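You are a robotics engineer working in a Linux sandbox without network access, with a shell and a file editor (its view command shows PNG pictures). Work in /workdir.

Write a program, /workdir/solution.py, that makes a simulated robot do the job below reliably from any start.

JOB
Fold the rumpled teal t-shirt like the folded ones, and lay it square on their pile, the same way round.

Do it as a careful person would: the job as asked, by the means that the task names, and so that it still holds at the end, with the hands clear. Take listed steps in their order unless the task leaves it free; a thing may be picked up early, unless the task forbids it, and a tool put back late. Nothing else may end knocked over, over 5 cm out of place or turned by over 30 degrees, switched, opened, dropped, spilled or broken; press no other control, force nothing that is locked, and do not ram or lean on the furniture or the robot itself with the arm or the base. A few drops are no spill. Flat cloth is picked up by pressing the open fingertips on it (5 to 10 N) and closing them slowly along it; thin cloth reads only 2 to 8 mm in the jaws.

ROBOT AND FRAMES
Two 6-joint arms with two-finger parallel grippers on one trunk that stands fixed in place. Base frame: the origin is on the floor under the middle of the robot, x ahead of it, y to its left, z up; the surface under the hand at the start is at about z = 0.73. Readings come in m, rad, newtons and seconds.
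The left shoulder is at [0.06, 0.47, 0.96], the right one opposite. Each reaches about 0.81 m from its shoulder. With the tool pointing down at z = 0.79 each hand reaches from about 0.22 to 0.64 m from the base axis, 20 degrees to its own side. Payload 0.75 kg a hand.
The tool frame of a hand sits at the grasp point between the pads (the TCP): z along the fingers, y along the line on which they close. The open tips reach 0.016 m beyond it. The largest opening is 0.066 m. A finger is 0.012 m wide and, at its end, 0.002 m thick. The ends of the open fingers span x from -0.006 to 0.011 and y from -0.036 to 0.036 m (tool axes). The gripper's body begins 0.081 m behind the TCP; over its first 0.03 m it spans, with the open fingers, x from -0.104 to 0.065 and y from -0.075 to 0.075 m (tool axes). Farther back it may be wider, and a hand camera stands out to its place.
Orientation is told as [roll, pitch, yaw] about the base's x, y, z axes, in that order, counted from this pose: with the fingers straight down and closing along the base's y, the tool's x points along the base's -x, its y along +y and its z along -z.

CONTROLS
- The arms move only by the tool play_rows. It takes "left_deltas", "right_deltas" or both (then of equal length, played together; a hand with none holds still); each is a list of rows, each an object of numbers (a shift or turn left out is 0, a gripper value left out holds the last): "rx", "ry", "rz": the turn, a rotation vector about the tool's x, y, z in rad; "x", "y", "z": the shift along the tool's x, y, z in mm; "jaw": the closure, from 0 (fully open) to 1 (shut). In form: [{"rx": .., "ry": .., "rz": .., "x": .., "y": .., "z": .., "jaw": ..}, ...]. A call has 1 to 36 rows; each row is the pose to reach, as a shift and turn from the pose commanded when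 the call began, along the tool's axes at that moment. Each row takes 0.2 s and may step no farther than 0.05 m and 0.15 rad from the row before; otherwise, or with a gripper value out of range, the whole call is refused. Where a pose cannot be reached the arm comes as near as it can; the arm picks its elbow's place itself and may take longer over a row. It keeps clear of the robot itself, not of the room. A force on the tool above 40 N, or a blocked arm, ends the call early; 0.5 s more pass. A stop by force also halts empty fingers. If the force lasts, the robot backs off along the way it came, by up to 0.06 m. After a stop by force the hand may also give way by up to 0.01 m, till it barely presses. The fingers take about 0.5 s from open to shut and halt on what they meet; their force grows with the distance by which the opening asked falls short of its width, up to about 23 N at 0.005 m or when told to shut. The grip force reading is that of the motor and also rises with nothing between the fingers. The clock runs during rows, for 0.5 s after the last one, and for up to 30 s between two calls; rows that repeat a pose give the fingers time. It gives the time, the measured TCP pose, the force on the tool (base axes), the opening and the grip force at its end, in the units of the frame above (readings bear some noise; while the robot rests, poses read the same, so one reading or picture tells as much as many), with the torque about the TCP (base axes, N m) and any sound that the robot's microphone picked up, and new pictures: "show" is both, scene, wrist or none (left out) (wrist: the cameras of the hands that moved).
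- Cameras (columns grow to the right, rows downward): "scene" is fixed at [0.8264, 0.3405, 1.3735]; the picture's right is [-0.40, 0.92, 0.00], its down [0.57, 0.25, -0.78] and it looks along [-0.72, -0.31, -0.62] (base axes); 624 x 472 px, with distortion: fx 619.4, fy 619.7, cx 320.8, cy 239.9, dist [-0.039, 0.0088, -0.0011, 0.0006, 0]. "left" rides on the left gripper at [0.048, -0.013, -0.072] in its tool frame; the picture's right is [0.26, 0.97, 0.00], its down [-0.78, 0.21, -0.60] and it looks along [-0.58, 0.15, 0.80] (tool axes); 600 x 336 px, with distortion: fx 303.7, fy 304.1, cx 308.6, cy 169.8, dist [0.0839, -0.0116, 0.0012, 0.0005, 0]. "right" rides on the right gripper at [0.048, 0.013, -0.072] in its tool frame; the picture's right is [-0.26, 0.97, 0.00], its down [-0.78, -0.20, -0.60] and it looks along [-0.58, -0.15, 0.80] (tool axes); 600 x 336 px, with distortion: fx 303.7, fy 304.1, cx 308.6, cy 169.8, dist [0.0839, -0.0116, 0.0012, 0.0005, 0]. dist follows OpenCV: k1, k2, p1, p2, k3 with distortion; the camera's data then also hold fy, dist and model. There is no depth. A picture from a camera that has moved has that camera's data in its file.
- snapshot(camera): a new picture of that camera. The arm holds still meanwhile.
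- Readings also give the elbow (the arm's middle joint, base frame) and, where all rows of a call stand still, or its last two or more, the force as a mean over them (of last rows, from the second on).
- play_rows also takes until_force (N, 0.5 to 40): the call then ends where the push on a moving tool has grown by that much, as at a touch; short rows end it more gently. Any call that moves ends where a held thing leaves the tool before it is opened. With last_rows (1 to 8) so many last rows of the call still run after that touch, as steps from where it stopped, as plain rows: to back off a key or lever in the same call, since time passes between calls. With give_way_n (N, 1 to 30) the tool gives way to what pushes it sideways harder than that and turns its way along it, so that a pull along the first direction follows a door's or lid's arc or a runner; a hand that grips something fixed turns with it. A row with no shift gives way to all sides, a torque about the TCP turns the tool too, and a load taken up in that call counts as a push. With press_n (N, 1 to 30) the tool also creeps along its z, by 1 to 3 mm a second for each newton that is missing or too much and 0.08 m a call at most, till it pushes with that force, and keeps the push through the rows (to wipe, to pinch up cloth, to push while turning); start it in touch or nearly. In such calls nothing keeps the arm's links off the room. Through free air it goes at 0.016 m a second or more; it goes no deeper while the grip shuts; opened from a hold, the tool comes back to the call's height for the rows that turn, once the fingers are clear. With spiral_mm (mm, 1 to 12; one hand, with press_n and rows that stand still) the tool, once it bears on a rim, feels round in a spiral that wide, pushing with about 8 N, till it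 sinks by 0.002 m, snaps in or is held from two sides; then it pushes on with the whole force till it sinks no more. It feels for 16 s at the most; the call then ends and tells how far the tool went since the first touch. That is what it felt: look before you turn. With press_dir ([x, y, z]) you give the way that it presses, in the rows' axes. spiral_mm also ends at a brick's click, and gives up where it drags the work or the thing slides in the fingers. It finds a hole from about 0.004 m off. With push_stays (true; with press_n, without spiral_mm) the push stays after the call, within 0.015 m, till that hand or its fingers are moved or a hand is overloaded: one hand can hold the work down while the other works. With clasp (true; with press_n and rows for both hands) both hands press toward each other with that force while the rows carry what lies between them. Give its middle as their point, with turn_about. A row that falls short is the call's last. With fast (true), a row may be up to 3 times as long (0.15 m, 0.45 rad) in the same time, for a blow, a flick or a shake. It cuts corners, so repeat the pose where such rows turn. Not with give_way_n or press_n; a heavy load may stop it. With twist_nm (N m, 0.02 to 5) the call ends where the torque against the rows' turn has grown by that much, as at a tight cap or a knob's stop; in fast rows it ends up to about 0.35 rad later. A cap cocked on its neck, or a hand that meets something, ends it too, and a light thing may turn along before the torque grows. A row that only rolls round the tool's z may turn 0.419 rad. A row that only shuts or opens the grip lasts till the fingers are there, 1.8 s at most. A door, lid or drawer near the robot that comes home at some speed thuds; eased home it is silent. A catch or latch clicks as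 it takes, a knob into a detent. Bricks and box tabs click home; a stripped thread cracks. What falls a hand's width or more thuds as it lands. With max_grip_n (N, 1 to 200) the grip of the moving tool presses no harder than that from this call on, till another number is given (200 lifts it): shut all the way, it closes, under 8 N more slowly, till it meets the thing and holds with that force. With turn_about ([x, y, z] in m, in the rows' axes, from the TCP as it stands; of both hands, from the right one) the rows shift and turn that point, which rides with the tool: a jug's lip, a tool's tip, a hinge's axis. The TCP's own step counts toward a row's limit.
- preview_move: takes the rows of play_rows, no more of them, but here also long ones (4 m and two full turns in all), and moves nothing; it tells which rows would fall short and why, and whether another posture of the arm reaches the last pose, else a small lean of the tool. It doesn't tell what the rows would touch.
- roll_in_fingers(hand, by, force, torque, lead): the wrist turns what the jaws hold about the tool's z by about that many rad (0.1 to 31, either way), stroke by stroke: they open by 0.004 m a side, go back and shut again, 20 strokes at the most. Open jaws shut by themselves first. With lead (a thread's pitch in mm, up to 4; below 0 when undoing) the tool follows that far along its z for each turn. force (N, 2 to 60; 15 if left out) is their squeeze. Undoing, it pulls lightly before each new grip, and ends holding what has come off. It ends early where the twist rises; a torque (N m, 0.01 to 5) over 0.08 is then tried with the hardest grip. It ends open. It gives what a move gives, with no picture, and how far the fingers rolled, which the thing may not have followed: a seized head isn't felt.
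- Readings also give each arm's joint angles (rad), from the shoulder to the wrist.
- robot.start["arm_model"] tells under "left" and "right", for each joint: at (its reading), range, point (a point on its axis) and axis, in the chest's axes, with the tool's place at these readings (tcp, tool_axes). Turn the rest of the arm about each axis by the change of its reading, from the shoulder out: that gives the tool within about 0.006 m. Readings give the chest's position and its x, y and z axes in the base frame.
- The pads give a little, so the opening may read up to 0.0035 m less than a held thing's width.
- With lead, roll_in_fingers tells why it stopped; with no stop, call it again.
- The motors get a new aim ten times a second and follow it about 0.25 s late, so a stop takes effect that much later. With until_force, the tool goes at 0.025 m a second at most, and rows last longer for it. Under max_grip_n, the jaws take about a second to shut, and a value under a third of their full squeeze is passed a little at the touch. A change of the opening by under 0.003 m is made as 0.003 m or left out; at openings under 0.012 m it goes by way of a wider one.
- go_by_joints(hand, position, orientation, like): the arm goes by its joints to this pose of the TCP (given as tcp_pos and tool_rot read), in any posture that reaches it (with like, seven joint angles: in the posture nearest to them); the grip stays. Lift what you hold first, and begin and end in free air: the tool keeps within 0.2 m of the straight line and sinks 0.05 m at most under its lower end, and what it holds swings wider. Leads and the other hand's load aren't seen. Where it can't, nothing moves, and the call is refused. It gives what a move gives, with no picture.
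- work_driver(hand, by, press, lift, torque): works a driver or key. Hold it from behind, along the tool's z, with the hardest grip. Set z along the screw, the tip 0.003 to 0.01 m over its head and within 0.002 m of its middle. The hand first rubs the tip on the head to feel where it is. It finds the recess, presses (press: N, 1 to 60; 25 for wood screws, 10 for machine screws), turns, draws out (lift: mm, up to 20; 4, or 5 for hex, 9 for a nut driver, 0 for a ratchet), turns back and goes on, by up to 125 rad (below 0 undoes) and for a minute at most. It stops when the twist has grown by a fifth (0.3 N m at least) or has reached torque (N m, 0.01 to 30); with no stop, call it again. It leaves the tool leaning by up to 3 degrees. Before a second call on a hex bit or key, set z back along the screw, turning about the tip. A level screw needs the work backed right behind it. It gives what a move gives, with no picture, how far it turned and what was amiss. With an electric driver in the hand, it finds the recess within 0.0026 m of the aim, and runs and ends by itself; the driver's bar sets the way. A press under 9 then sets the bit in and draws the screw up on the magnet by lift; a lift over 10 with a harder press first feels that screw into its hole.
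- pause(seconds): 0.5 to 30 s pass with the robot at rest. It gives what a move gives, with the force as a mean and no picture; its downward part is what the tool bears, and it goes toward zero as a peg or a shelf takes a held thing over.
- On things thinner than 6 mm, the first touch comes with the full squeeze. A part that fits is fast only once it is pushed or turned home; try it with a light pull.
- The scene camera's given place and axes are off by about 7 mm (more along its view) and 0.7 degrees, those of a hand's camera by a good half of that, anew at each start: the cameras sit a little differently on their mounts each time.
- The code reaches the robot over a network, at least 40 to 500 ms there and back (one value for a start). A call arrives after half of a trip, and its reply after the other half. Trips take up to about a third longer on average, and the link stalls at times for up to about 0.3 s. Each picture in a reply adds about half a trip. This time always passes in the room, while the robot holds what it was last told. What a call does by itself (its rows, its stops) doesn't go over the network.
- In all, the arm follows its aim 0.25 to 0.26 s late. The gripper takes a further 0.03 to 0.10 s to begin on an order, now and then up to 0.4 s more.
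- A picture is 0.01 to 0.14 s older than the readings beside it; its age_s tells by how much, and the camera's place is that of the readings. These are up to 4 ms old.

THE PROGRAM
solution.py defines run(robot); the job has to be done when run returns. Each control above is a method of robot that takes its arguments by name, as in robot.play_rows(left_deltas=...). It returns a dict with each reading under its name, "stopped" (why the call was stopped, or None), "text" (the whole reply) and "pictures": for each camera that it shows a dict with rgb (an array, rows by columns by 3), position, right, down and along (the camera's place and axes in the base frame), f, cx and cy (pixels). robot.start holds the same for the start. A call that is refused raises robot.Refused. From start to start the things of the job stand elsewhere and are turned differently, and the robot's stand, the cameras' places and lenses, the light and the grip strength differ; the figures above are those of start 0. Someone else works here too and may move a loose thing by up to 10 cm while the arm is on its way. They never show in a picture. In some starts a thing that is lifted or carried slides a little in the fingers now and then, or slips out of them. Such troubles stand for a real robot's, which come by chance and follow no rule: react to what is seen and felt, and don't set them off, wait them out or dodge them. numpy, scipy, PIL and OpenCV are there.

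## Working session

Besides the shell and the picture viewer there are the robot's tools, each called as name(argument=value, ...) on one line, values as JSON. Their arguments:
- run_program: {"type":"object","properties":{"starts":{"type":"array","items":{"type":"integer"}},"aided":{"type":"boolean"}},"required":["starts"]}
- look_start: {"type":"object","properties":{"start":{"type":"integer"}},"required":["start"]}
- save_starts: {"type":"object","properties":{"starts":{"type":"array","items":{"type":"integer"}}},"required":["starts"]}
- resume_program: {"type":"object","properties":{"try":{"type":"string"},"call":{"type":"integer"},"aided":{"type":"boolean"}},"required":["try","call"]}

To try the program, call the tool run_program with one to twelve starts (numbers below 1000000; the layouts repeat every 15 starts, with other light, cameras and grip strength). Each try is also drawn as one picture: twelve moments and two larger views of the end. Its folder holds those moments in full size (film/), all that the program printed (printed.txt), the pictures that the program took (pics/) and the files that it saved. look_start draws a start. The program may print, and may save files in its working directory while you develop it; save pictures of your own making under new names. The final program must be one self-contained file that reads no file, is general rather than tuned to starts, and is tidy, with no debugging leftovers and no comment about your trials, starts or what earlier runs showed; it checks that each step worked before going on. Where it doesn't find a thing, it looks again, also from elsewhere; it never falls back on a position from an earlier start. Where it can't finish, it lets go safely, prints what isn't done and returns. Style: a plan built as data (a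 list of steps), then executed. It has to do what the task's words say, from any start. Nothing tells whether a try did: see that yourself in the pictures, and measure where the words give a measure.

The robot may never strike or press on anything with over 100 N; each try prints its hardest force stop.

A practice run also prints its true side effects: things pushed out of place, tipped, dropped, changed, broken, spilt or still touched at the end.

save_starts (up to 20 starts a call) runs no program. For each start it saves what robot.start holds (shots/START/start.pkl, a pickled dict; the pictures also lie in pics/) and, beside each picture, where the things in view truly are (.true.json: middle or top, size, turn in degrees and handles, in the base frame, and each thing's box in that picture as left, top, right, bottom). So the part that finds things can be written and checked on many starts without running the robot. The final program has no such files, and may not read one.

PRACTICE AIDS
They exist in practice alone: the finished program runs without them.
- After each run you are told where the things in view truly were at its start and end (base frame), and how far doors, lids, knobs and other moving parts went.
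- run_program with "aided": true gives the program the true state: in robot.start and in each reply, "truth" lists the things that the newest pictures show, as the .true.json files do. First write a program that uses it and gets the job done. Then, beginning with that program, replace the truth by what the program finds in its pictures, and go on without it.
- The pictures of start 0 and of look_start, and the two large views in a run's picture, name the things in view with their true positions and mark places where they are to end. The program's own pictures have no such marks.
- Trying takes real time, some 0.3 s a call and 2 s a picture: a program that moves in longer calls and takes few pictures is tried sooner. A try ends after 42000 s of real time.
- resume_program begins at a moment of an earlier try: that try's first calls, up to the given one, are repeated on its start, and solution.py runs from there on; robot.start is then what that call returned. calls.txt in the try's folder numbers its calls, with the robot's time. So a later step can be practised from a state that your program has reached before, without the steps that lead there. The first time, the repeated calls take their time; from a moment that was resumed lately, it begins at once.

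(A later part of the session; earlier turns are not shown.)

View /workdir/runs/003_start1/film.png

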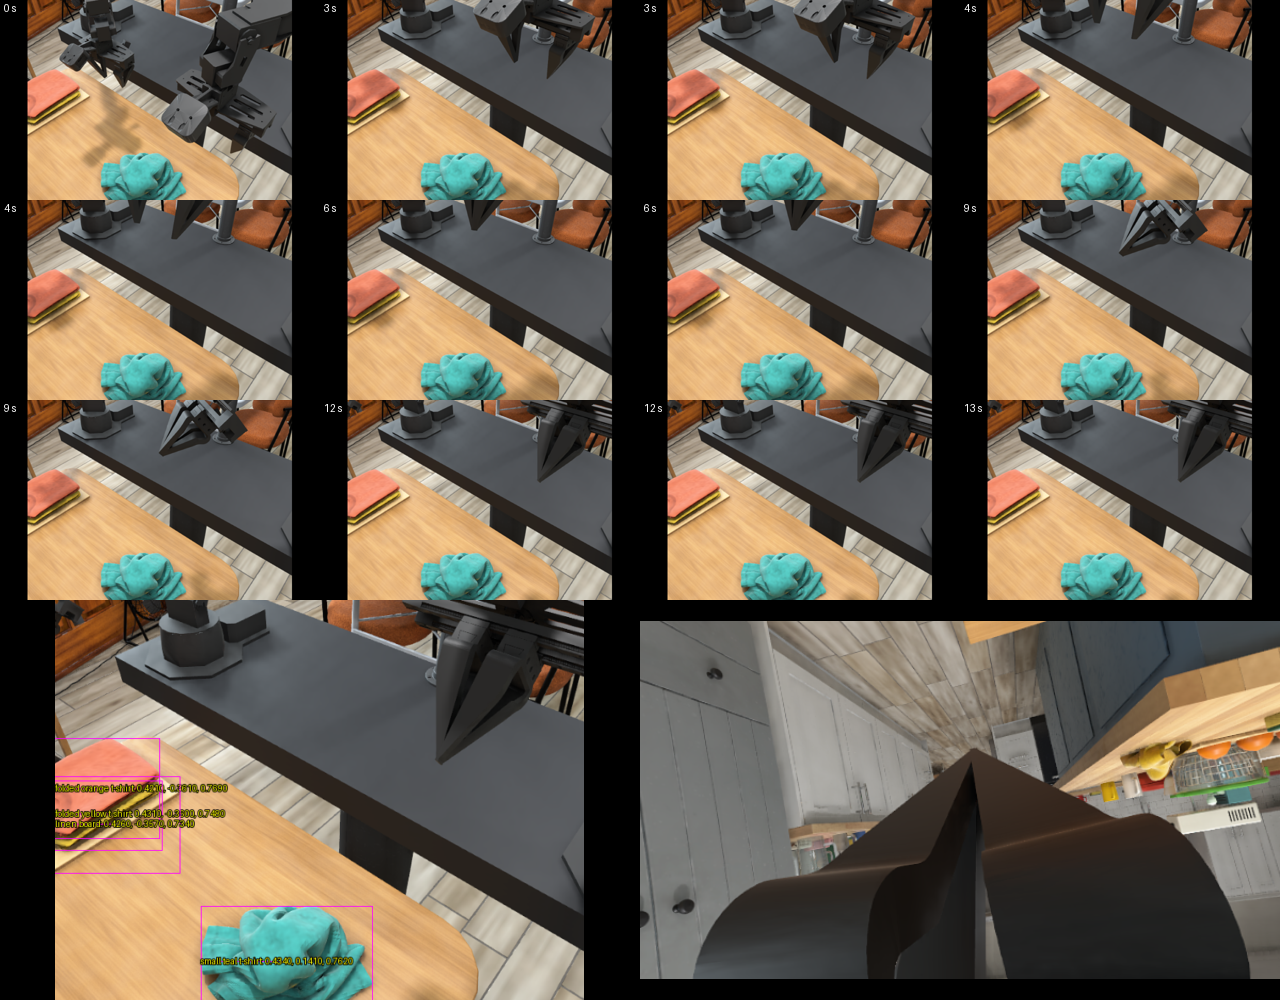

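```bash
cd /workdir; python3 -c "import mujoco; print(mujoco.__version__)"; python3 - <<'E'
import pickle,numpy as np
np.set_printoptions(precision=4,suppress=True)
from scipy.spatial.transform import Rotation as Rot
for s in (0,1,5):
  d=pickle.load(open(f'shots/{s}/start.pkl','rb'))
  for h in ('left','right'):
    m=d['arm_model'][h]
    P=np.array(m['point']);A=np.array(m['axis']);q=np.array(m['at']);t=np.array(m['tcp']);R=np.array(m['tool_axes']).T
    # go to zero
    for i in range(6,-1,-1):
        if np.linalg.norm(A[i])==0: continue
        Q=Rot.from_rotvec(-q[i]*A[i]/np.linalg.norm(A[i])).as_matrix()
        t=P[i]+Q@(t-P[i]);R=Q@R
        for j in range(i+1,7):
            P[j]=P[i]+Q@(P[j]-P[i]);A[j]=Q@A[j]
    if s<2: print(h,'\n',np.c_[P,A],t,'\n',R)
E
```

```text
3.10.0
left 
 [[ 0.06    0.47   -0.048   0.      0.     -1.    ]
 [ 0.06    0.47    0.      0.      1.      0.    ]
 [ 0.06    0.47    0.      0.      0.      0.    ]
 [ 0.1196  0.47    0.3     0.      1.      0.    ]
 [ 0.1196  0.47    0.5     0.0001  0.     -1.    ]
 [ 0.1196  0.47    0.6     0.0001  1.     -0.0001]
 [ 0.1196  0.47    0.7047 -0.     -0.0001 -1.    ]] [0.1195 0.47   0.7997] 
 [[ 1.      0.0009 -0.0008]
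 [-0.0009  1.      0.0001]
 [ 0.0008 -0.0001  1.    ]]
right 
 [[ 0.06   -0.47   -0.0481  0.      0.      1.    ]
 [ 0.06   -0.47    0.     -0.      1.      0.    ]
 [ 0.06   -0.47    0.      0.      0.      0.    ]
 [ 0.1195 -0.4701  0.3    -0.      1.     -0.    ]
 [ 0.1196 -0.47    0.5    -0.0002 -0.      1.    ]
 [ 0.1195 -0.47    0.6001 -0.0001  1.     -0.    ]
 [ 0.1196 -0.47    0.7048 -0.0002 -0.      1.    ]] [ 0.1195 -0.47    0.7998] 
 [[ 1.     -0.0009 -0.001 ]
 [ 0.001   1.     -0.    ]
 [ 0.001   0.      1.    ]]
left 
 [[ 0.06    0.47   -0.048   0.      0.     -1.    ]
 [ 0.06    0.47    0.      0.      1.      0.    ]
 [ 0.06    0.47    0.      0.      0.      0.    ]
 [ 0.1196  0.47    0.3     0.      1.      0.    ]
 [ 0.1196  0.47    0.5     0.0001 -0.0001 -1.    ]
 [ 0.1196  0.47    0.6    -0.      1.     -0.0001]
 [ 0.1196  0.47    0.7047  0.0001  0.     -1.    ]] [0.1196 0.47   0.7997] 
 [[ 1.      0.0007 -0.0009]
 [-0.0008  1.     -0.    ]
 [ 0.0008 -0.      1.    ]]
right 
 [[ 0.06   -0.47   -0.0481  0.      0.      1.    ]
 [ 0.06   -0.47    0.      0.      1.      0.    ]
 [ 0.06   -0.47    0.      0.      0.      0.    ]
 [ 0.1195 -0.4699  0.3     0.      1.     -0.    ]
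 [ 0.1196 -0.47    0.5    -0.      0.      1.    ]
 [ 0.1196 -0.47    0.6     0.0001  1.      0.    ]
 [ 0.1195 -0.47    0.7047 -0.      0.      1.    ]] [ 0.1194 -0.47    0.7997] 
 [[ 1.     -0.0007 -0.0008]
 [ 0.0007  1.      0.    ]
 [ 0.0008 -0.      1.    ]]
```

```bash
mkdir -p /workdir/dev && cd /workdir/dev && cat > base0.py <<'E'
import numpy as np, pickle, time, os, cv2
from scipy.spatial.transform import Rotation as Rot
np.set_printoptions(precision=3,suppress=True,linewidth=160)
A=lambda *v: np.array(v,float)
HANDS=('left','right')
SIGN={'left':1.0,'right':-1.0}
DOWN=np.diag([-1.,1,-1])
TABLE=0.73
def rpy(r): return Rot.from_euler('xyz',r).as_matrix()@DOWN
def rotv(v): return Rot.from_rotvec(v).as_matrix()
def Rz(a): return rotv([0,0,a])
def Ry(a): return rotv([0,a,0])
def shoulder(h): return A(0.06,0.47*SIGN[h],0.96)
UP=np.hypot(0.0596,0.3); UPA=np.arctan2(0.0596,0.3)
LO=A(-3.054,-1.815,0.035,-3.054,-1.832,-3.054); HI=A(3.054,1.221,3.106,3.054,2.199,3.054)
def fk(h,q):
    R=Rz(q[0])@Ry(q[1]); p=shoulder(h)+R@A(0.0596,0,0.3)
    R=R@Ry(q[2]); p=p+R[:,2]*0.3
    R=R@Rz(q[3])@Ry(q[4])@Rz(q[5])
    return p+R[:,2]*0.2,R
def joints(h,o):
    q=np.delete(np.array(o[h+'_joint angles']),2)
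    if h=='left': q[[0,3,5]]*=-1
    return q
def ik(h,p,R):
    w=p-0.2*R[:,2]-shoulder(h); d=np.linalg.norm(w)
    if d>=UP+0.3: return None
    q0=np.arctan2(w[1],w[0])
    bend=np.arccos(np.clip((d*d-UP*UP-0.09)/(2*UP*0.3),-1,1))
    lean=np.arctan2(np.hypot(w[0],w[1]),w[2])-np.arctan2(0.3*np.sin(bend),UP+0.3*np.cos(bend))
    q1=lean-UPA; q2=bend+UPA
    M=(Rz(q0)@Ry(q1+q2)).T@R
    q4=np.arccos(np.clip(M[2,2],-1,1)); q3=np.arctan2(M[1,2],M[0,2]); q5=np.arctan2(M[2,1],-M[2,0])
    return A(q0,q1,q2,q3,q4,q5)
def margin(h,p,R):
    q=ik(h,p,R)
    return -1 if q is None else min((q-LO).min(),(HI-q).min(),q[2]-UPA-0.1)
def radial(h,p):
    d=p[:2]-shoulder(h)[:2]; return np.arctan2(d[1],d[0])
def tool(yaw,tilt=0,toward=0):
    """yaw of the camera's view; the fingers lean by tilt toward the heading"""
    return rotv(tilt*A(np.sin(toward),-np.cos(toward),0))@Rz(yaw)@DOWN
def lookdown(h,p,flip=False,extra=0.0):
    a=radial(h,p)
    if flip: return tool(a+SIGN[h]*2.9,0.62+extra,a)
    return tool(a,-0.62+extra,a)
class Bot:
    def __init__(s,robot):
        s.r=robot; s.o=robot.start; s.log=[dict(robot.start,tag='start')]; s.t0=time.time()
        s.cmd={}
        for h in HANDS: s.sync(h)
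        s.jaw={h:0. for h in HANDS}
    def pose(s,h): return np.array(s.o[h+'_tcp_pos']),rpy(s.o[h+'_tool_rot'])
    def sync(s,h): s.cmd[h]=s.pose(h)
    def note(s,o,tag):
        s.o=o; s.log.append(dict(o,tag=tag,cmd=dict(s.cmd)))
        extra=[k+':'+str(v) for k,v in o.items() if not any(k.endswith(e) for e in ('_tcp_pos','_tool_rot','_force',' force','_moment','_width',' angles','_elbow','z of','position','axes','truth','pictures','text','time_s')) and v is not None]
        print(f"[{len(s.log)-1}] {tag} t={o.get('time_s')} real={time.time()-s.t0:.0f}",*[f"{h[0]}:{A(*o[h+'_tcp_pos'])} e={(A(*o[h+'_tcp_pos'])-s.cmd[h][0])*1000} F={o[h+'_ft_force']} w={o[h+'_gripper_width']}" for h in HANDS],*extra,flush=True)
    def play(s,paths,tag='',show=None,**kw):
        n=len(next(iter(paths.values())))
        for i in range(0,n,36):
            args={}
            for h,path in paths.items():
                p0,R0=s.cmd[h]; rows=[]
                for p,R,j in path[i:i+36]:
                    row=dict(zip(('x','y','z','rx','ry','rz'),map(float,np.r_[R0.T@(p-p0)*1000,Rot.from_matrix(R0.T@R).as_rotvec()])))
                    if j is not None: row['jaw']=float(j); s.jaw[h]=j
                    rows.append(row)
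                args[h+'_deltas']=rows; s.cmd[h]=(p,R)
            if show and i+36>=n: args['show']=show
            o=s.r.play_rows(**args,**kw)
            s.note(o,tag)
            for h in paths:
                if o['stopped'] or 'press_n' in kw or 'until_force' in kw or any(k.startswith(h+' hand out') for k in o): s.sync(h)
            if o['stopped']: break
        return o
    def go(s,*ways,step=0.045,turn=0.14,hold=0,**kw):
        """each way: {hand:(p,R[,jaw])}"""
        hands=[h for h in HANDS if any(h in w for w in ways)]
        cur={h:s.cmd[h]+(s.jaw[h],) for h in hands}; paths={h:[] for h in hands}
        for w in ways:
            tg={}
            for h in hands:
                t=tuple(w.get(h,(None,)))+(None,None)
                tg[h]=tuple(cur[h][k] if t[k] is None else t[k] for k in range(3))
                if margin(h,tg[h][0],tg[h][1])<0: print('  !! unreachable',h,tg[h][0],ik(h,*tg[h][:2]))
            rv={h:Rot.from_matrix(cur[h][1].T@tg[h][1]).as_rotvec() for h in hands}
            n=w.get('n') or max(1,*[int(np.ceil(max(np.linalg.norm(tg[h][0]-cur[h][0])/w.get('step',step),np.linalg.norm(rv[h])/turn))) for h in hands])
            for i in range(1,n+1):
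                for h in hands:
                    f=i/n
                    paths[h].append((cur[h][0]+f*(tg[h][0]-cur[h][0]),cur[h][1]@rotv(f*rv[h]),cur[h][2]+f*(tg[h][2]-cur[h][2])))
            cur=tg
        for h in hands: paths[h]+=[paths[h][-1]]*hold
        return s.play(paths,**kw)
    def goj(s,*ways,step=0.045,turn=0.14,hold=0,**kw):
        """joint-space interpolation"""
        hands=[h for h in HANDS if any(h in w for w in ways)]
        cur={h:ik(h,*s.cmd[h]) for h in hands}; paths={h:[] for h in hands}
        for w in ways:
            tg={h:ik(h,*w[h][:2]) if h in w else cur[h] for h in hands}
            for h in w:
                if margin(h,*w[h][:2])<0: print('  !! unreachable',h,w[h][0],tg[h])
            for n in range(1,100):
                seg={h:[fk(h,cur[h]+(tg[h]-cur[h])*i/n) for i in range(n+1)] for h in hands}
                if all(np.linalg.norm(a[0]-b[0])<step and Rot.from_matrix(a[1].T@b[1]).magnitude()<turn for h in hands for a,b in zip(seg[h],seg[h][1:])): break
            for h in hands: paths[h]+=[(p,R,w[h][2] if h in w and len(w[h])>2 else None) for p,R in seg[h][1:]]
            cur=tg
        for h in hands: paths[h]+=[paths[h][-1]]*hold
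        return s.play(paths,**kw)
    def snap(s,cam,tag='snap'):
        o=s.r.snapshot(camera=cam); s.log.append(dict(o,tag=tag,cmd=dict(s.cmd))); print(f'[{len(s.log)-1}] snap',cam,tag); return o
    def shirt(s):
        for o in s.log[::-1]:
            for t in o.get('truth',[]):
                if 'teal' in t['name']: return t
    def save(s): pickle.dump(s.log,open('log.pkl','wb'))
def run(robot):
    b=Bot(robot)
    try: main(b)
    finally: b.save()
E
cat > e1.py <<'E'
def main(b):
    t=b.shirt(); c=A(*t['centre'])
    pl=A(0.42,0.25,1.2); pr=A(0.42,-0.2,1.2)
    b.goj({'left':(pl,lookdown('left',pl,True)),'right':(pr,lookdown('right',pr,True))},show='both',tag='view',hold=2)
    pr=A(0.42,-0.36,1.0)
    b.goj({'right':(pr,lookdown('right',pr,True))},show='wrist',tag='pile',hold=2)
    p=A(c[0],c[1],0.9); R=tool(radial('left',p))
    pr=A(0.35,-0.35,1.0)
    b.goj({'left':(p,R),'right':(pr,tool(1.45,0.7,1.45))},show='wrist',tag='above',hold=2)
    b.go({'left':(A(c[0],c[1],0.79),R)},show='wrist',tag='down',step=0.02)
    b.go({'left':(None,None,1),'n':6},show='both',tag='shut',hold=2)
    b.go({'left':(A(c[0],c[1],0.95),R)},show='both',tag='lift',step=0.03)
    b.snap('right')
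    b.go({'left':(A(c[0],c[1],1.25),tool(radial('left',p),0.9,radial('left',p)))},show='both',tag='lift',step=0.03)
    b.snap('right')
    print(b.shirt())
E
cat > mk.sh <<'E'
#!/bin/bash
cd /workdir/dev; cat "$@" > ../solution.py
E
chmod +x mk.sh; ./mk.sh base0.py e1.py
```

```text
(no output)
```

run_program(starts=[1], aided=true)

```text
start 1: the program ran to its end; ended at 27 s after 9 calls; force stops 0; side effects: kid tee is still touched; picture: runs/004_start1/film.png
truly, at the start (base frame, m): small teal t-shirt middle [0.434, 0.141, 0.762], its own corners (two of the hem, then the upper outer ends) [[0.355, 0.149, 0.731], [0.428, 0.145, 0.731], [0.468, 0.036, 0.731], [0.392, 0.226, 0.731]], the middle of its top edge [0.514, 0.105, 0.735], 21% lying open; folded orange t-shirt middle [0.421, -0.361, 0.769], turned -91.0 degrees; folded yellow t-shirt middle [0.431, -0.36, 0.748], turned -94.0 degrees; linen board middle [0.426, -0.357, 0.734], turned -92.0 degrees
truly, at the end (base frame, m): small teal t-shirt middle [0.455, 0.116, 1.153], its own corners (two of the hem, then the upper outer ends) [[0.415, 0.083, 1.071], [0.452, 0.097, 1.128], [0.519, 0.033, 1.129], [0.385, 0.137, 0.969]], the middle of its top edge [0.548, 0.093, 1.104], 13% lying open; folded orange t-shirt middle [0.421, -0.361, 0.769], turned -91.0 degrees; folded yellow t-shirt middle [0.431, -0.36, 0.748], turned -94.0 degrees; linen board middle [0.426, -0.357, 0.734], turned -92.0 degrees
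[1] view t=4.6 real=9 l:[0.422 0.249 1.186] e=[  2.4  -0.9 -14.4] F=[0.8, 0.4, -4.4] w=0.066 r:[ 0.422 -0.198  1.193] e=[ 1.9  1.8 -7.3] F=[10.6, 8.0, 8.3] w=0.066
[2] pile t=7.3 real=14 l:[0.422 0.249 1.187] e=[  2.3  -1.2 -12.8] F=[2.9, -1.3, -3.5] w=0.066 r:[ 0.42  -0.359  0.997] e=[ 0.2  0.6 -3.5] F=[9.4, 3.5, 1.4] w=0.066
[3] above t=14.7 real=28 l:[0.436 0.143 0.903] e=[1.6 1.6 2.7] F=[-12.4, 11.1, -1.8] w=0.066 r:[ 0.347 -0.351  1.001] e=[-3.2 -0.6  1.2] F=[-7.0, 1.4, -2.7] w=0.066
[4] down t=16.8 real=40 l:[0.439 0.14  0.798] e=[ 4.5 -0.7  8.3] F=[3.0, -3.2, 5.0] w=0.066 r:[ 0.347 -0.351  1.002] e=[-2.9 -0.6  1.5] F=[-6.2, 1.0, -1.4] w=0.066
[5] shut t=20.7 real=111 l:[0.438 0.141 0.795] e=[ 3.8 -0.3  5.4] F=[3.9, -4.1, 3.8] w=0.0079 r:[ 0.347 -0.35   1.002] e=[-2.6 -0.5  2. ] F=[-5.6, 0.9, -0.8] w=0.066
[6] lift t=22.7 real=161 l:[0.434 0.143 0.928] e=[  0.2   2.3 -21.7] F=[-0.6, 0.8, -8.2] w=0.0079 r:[ 0.348 -0.35   1.002] e=[-2.4 -0.5  2.2] F=[-4.4, 1.3, 0.2] w=0.066
[7] snap right snap
[8] lift t=26.1 real=233 l:[0.44  0.136 1.231] e=[  5.5  -4.9 -19.4] F=[2.3, -2.1, -4.9] w=0.0078 r:[ 0.348 -0.35   1.002] e=[-2.2 -0.5  2.3] F=[-4.1, 1.1, 0.9] w=0.066
[9] snap right snap
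{'name': 'small teal t-shirt', 'centre': [0.455, 0.117, 1.153], 'corners': [[0.368, 0.103, 1.048], [0.529, 0.027, 1.136], [0.548, 0.099, 1.095], [0.417, 0.181, 1.061]], 'top_z': 1.264, 'own_corners': [[0.416, 0.084, 1.07], [0.453, 0.098, 1.128], [0.519, 0.034, 1.128], [0.385, 0.139, 0.969]], 'lies_open': 0.13, 'neck': [0.548, 0.094, 1.104]}
```

```bash
cd /workdir; cat > dev/sheet.py <<'E'
import sys,pickle,cv2,numpy as np,glob
run=glob.glob('/workdir/runs/'+sys.argv[1]+'*')[0]
log=pickle.load(open(run+'/log.pkl','rb'))
sel=sys.argv[2] if len(sys.argv)>2 else 'slr'
lo=int(sys.argv[3]) if len(sys.argv)>3 else 1
hi=int(sys.argv[4]) if len(sys.argv)>4 else 10**6
ims=[]
for i,o in enumerate(log):
    if not lo<=i<=hi: continue
    for c,p in o.get('pictures',{}).items():
        if c[0] in sel:
            im=p['rgb'][:,:,::-1]; k=min(500/im.shape[1],300/im.shape[0]); im=cv2.resize(im,None,fx=k,fy=k,interpolation=cv2.INTER_AREA)
            im=np.pad(im,((0,300-im.shape[0]),(0,500-im.shape[1]),(0,0)))
            cv2.putText(im,f"{i} {c} {o.get('tag')}",(5,20),0,0.6,(0,0,255),2); ims.append(im)
W=3
while len(ims)%W: ims.append(ims[0]*0)
cv2.imwrite('/workdir/viz/sheet.png',np.vstack([np.hstack(ims[i:i+W]) for i in range(0,len(ims),W)]))
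print(len(ims))
E
python3 dev/sheet.py 004; top -bn1 | head -15
```

```text
15
top - 01:01:55 up 21 min,  0 users,  load average: 0.00, 0.00, 0.00
Tasks: 80 total, 1 running, 79 sleep, 0 d-sleep, 0 stopped, 0 zombie
%Cpu(s):  0.0 us,  0.0 sy,  0.0 ni, 97.6 id,  2.4 wa,  0.0 hi,  0.0 si,  0.0 st 
MiB Mem :   3984.7 total,   3668.6 free,    315.5 used,    215.3 buff/cache     
MiB Swap:      0.0 total,      0.0 free,      0.0 used.   3669.2 avail Mem 

  PID USER      PR  NI    VIRT    RES    SHR S  %CPU  %MEM     TIME+ COMMAND
    1 root      10 -10   64624  12660   9992 S   5.0   0.3   0:03.16 process_a+
    2 root      20   0       0      0      0 S   0.0   0.0   0:00.00 kthreadd
    3 root      20   0       0      0      0 S   0.0   0.0   0:00.00 pool_work+
    4 root       0 -20       0      0      0 I   0.0   0.0   0:00.00 kworker/R+
    5 root       0 -20       0      0      0 I   0.0   0.0   0:00.00 kworker/R+
    6 root       0 -20       0      0      0 I   0.0   0.0   0:00.00 kworker/R+
    7 root       0 -20       0      0      0 I   0.0   0.0   0:00.00 kworker/R+
    8 root       0 -20       0      0      0 I   0.0   0.0   0:00.00 kworker/R+
```

View /workdir/viz/sheet.png

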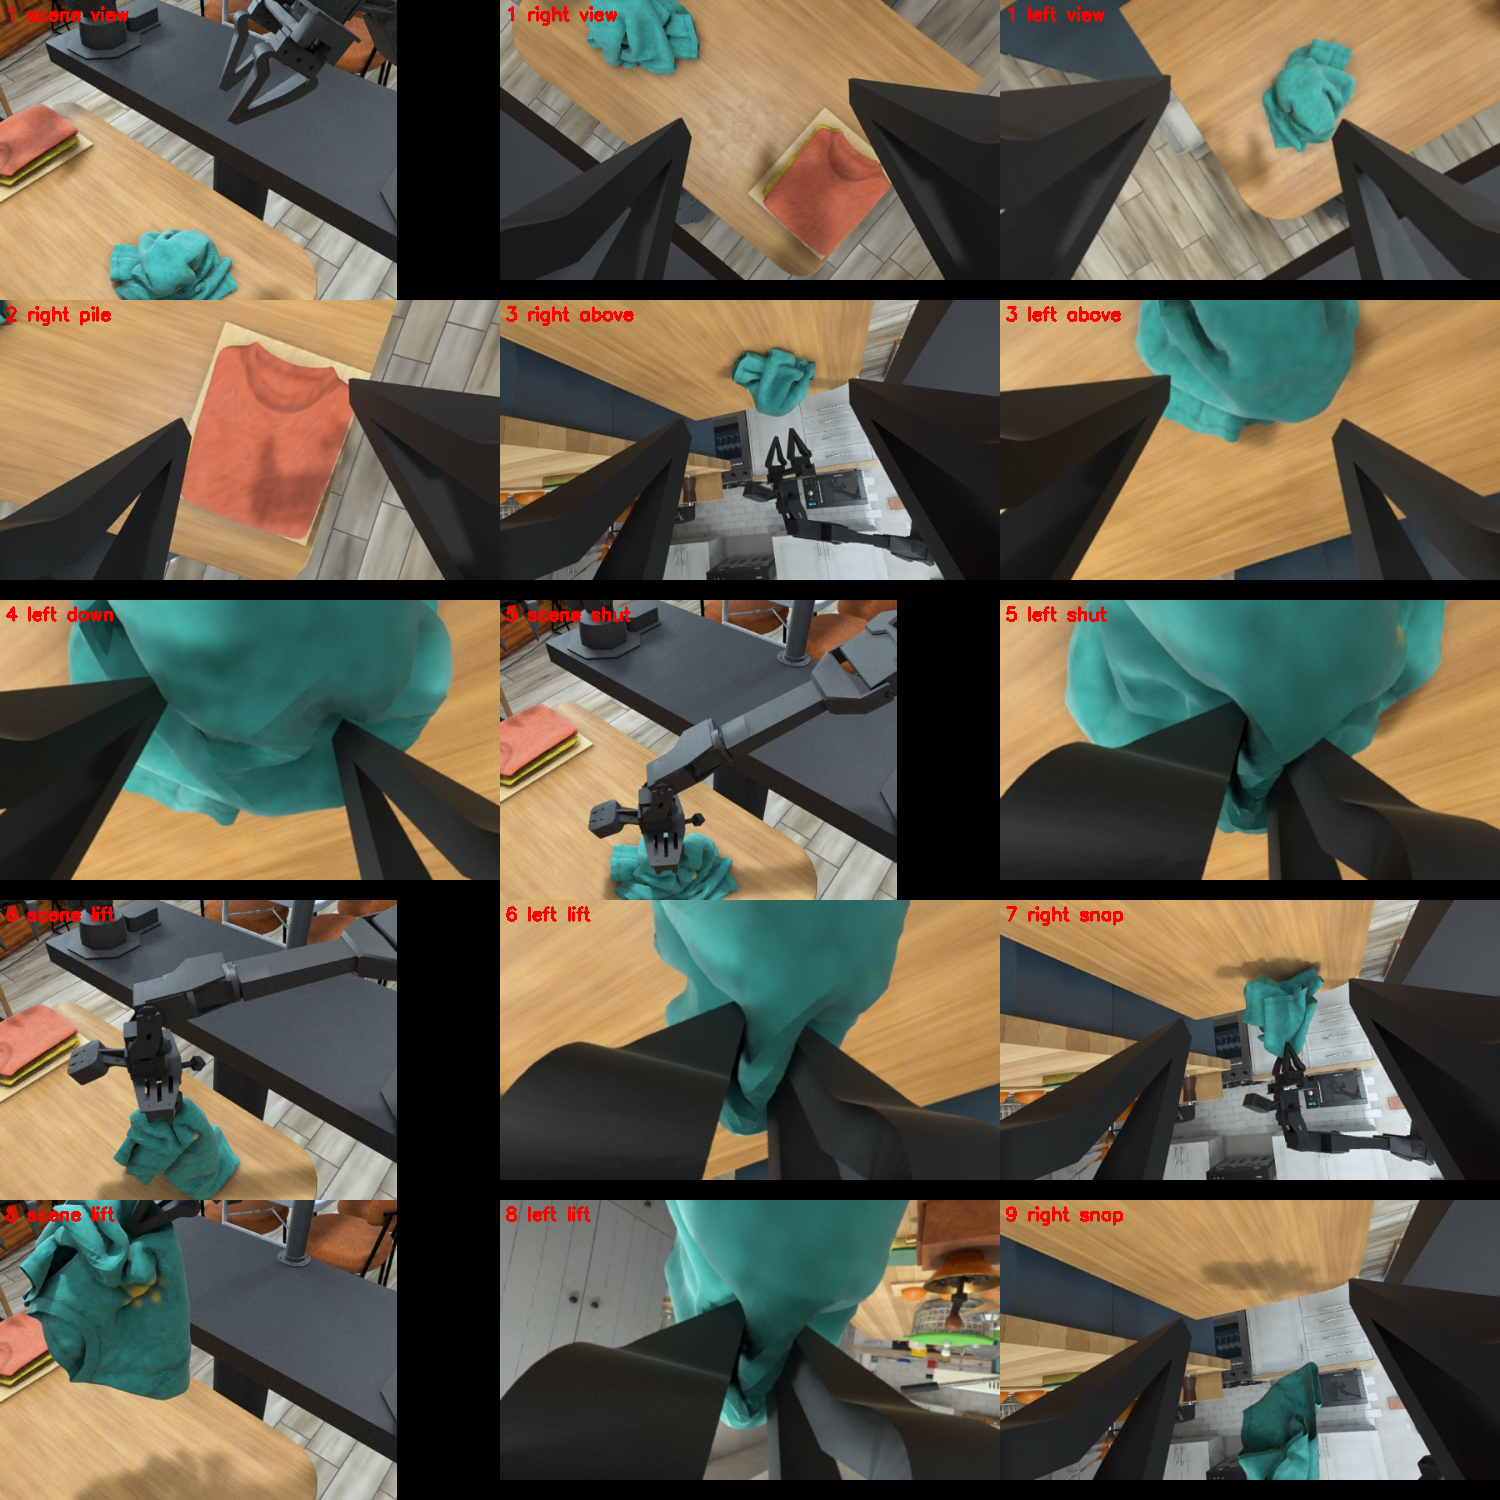

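```bash
cd /workdir/dev && cat > vis0.py <<'E'
def project(pic,P):
    d=P-pic['position']; z=d@pic['along']
    zz=np.where(z>1e-3,z,1e-3); x=d@pic['right']/zz; y=d@pic['down']/zz
    k1,k2,p1,p2,k3=pic['dist']; r=np.minimum(x*x+y*y,2.5); g=1+r*(k1+r*(k2+r*k3))
    u=pic['f']*(x*g+2*p1*x*y+p2*(r+2*x*x))+pic['cx']; v=pic['fy']*(y*g+p1*(r+2*y*y)+2*p2*x*y)+pic['cy']
    bad=(z<=1e-3)|(r>=2.5)
    return np.stack([np.where(bad,-1e3,u),np.where(bad,-1e3,v)],-1)
def ortho(pic,z=0.73,res=0.002,x=(0.0,1.2),y=(-0.8,0.7)):
    X,Y=np.meshgrid(np.arange(x[1],x[0],-res),np.arange(y[1],y[0],-res),indexing='ij')
    uv=project(pic,np.stack([X,Y,X*0+z],-1)).astype(np.float32)
    return cv2.remap(pic['rgb'],uv[...,0],uv[...,1],cv2.INTER_LINEAR)
E
cat > e2.py <<'E'
def main(b):
    for (l,r) in [((0.42,0.25,1.2),(0.42,-0.2,1.2)),((0.55,0.3,1.2),(0.55,-0.3,1.2)),((0.35,0.15,1.2),(0.4,-0.45,1.2)),((0.5,0.1,1.05),(0.6,-0.4,1.05))]:
        pl=A(*l); pr=A(*r)
        b.goj({'left':(pl,lookdown('left',pl,True)),'right':(pr,lookdown('right',pr,True))},show='wrist',tag='view',hold=2)
    b.snap('scene')
E
./mk.sh base0.py e2.py
```

```text
(no output)
```

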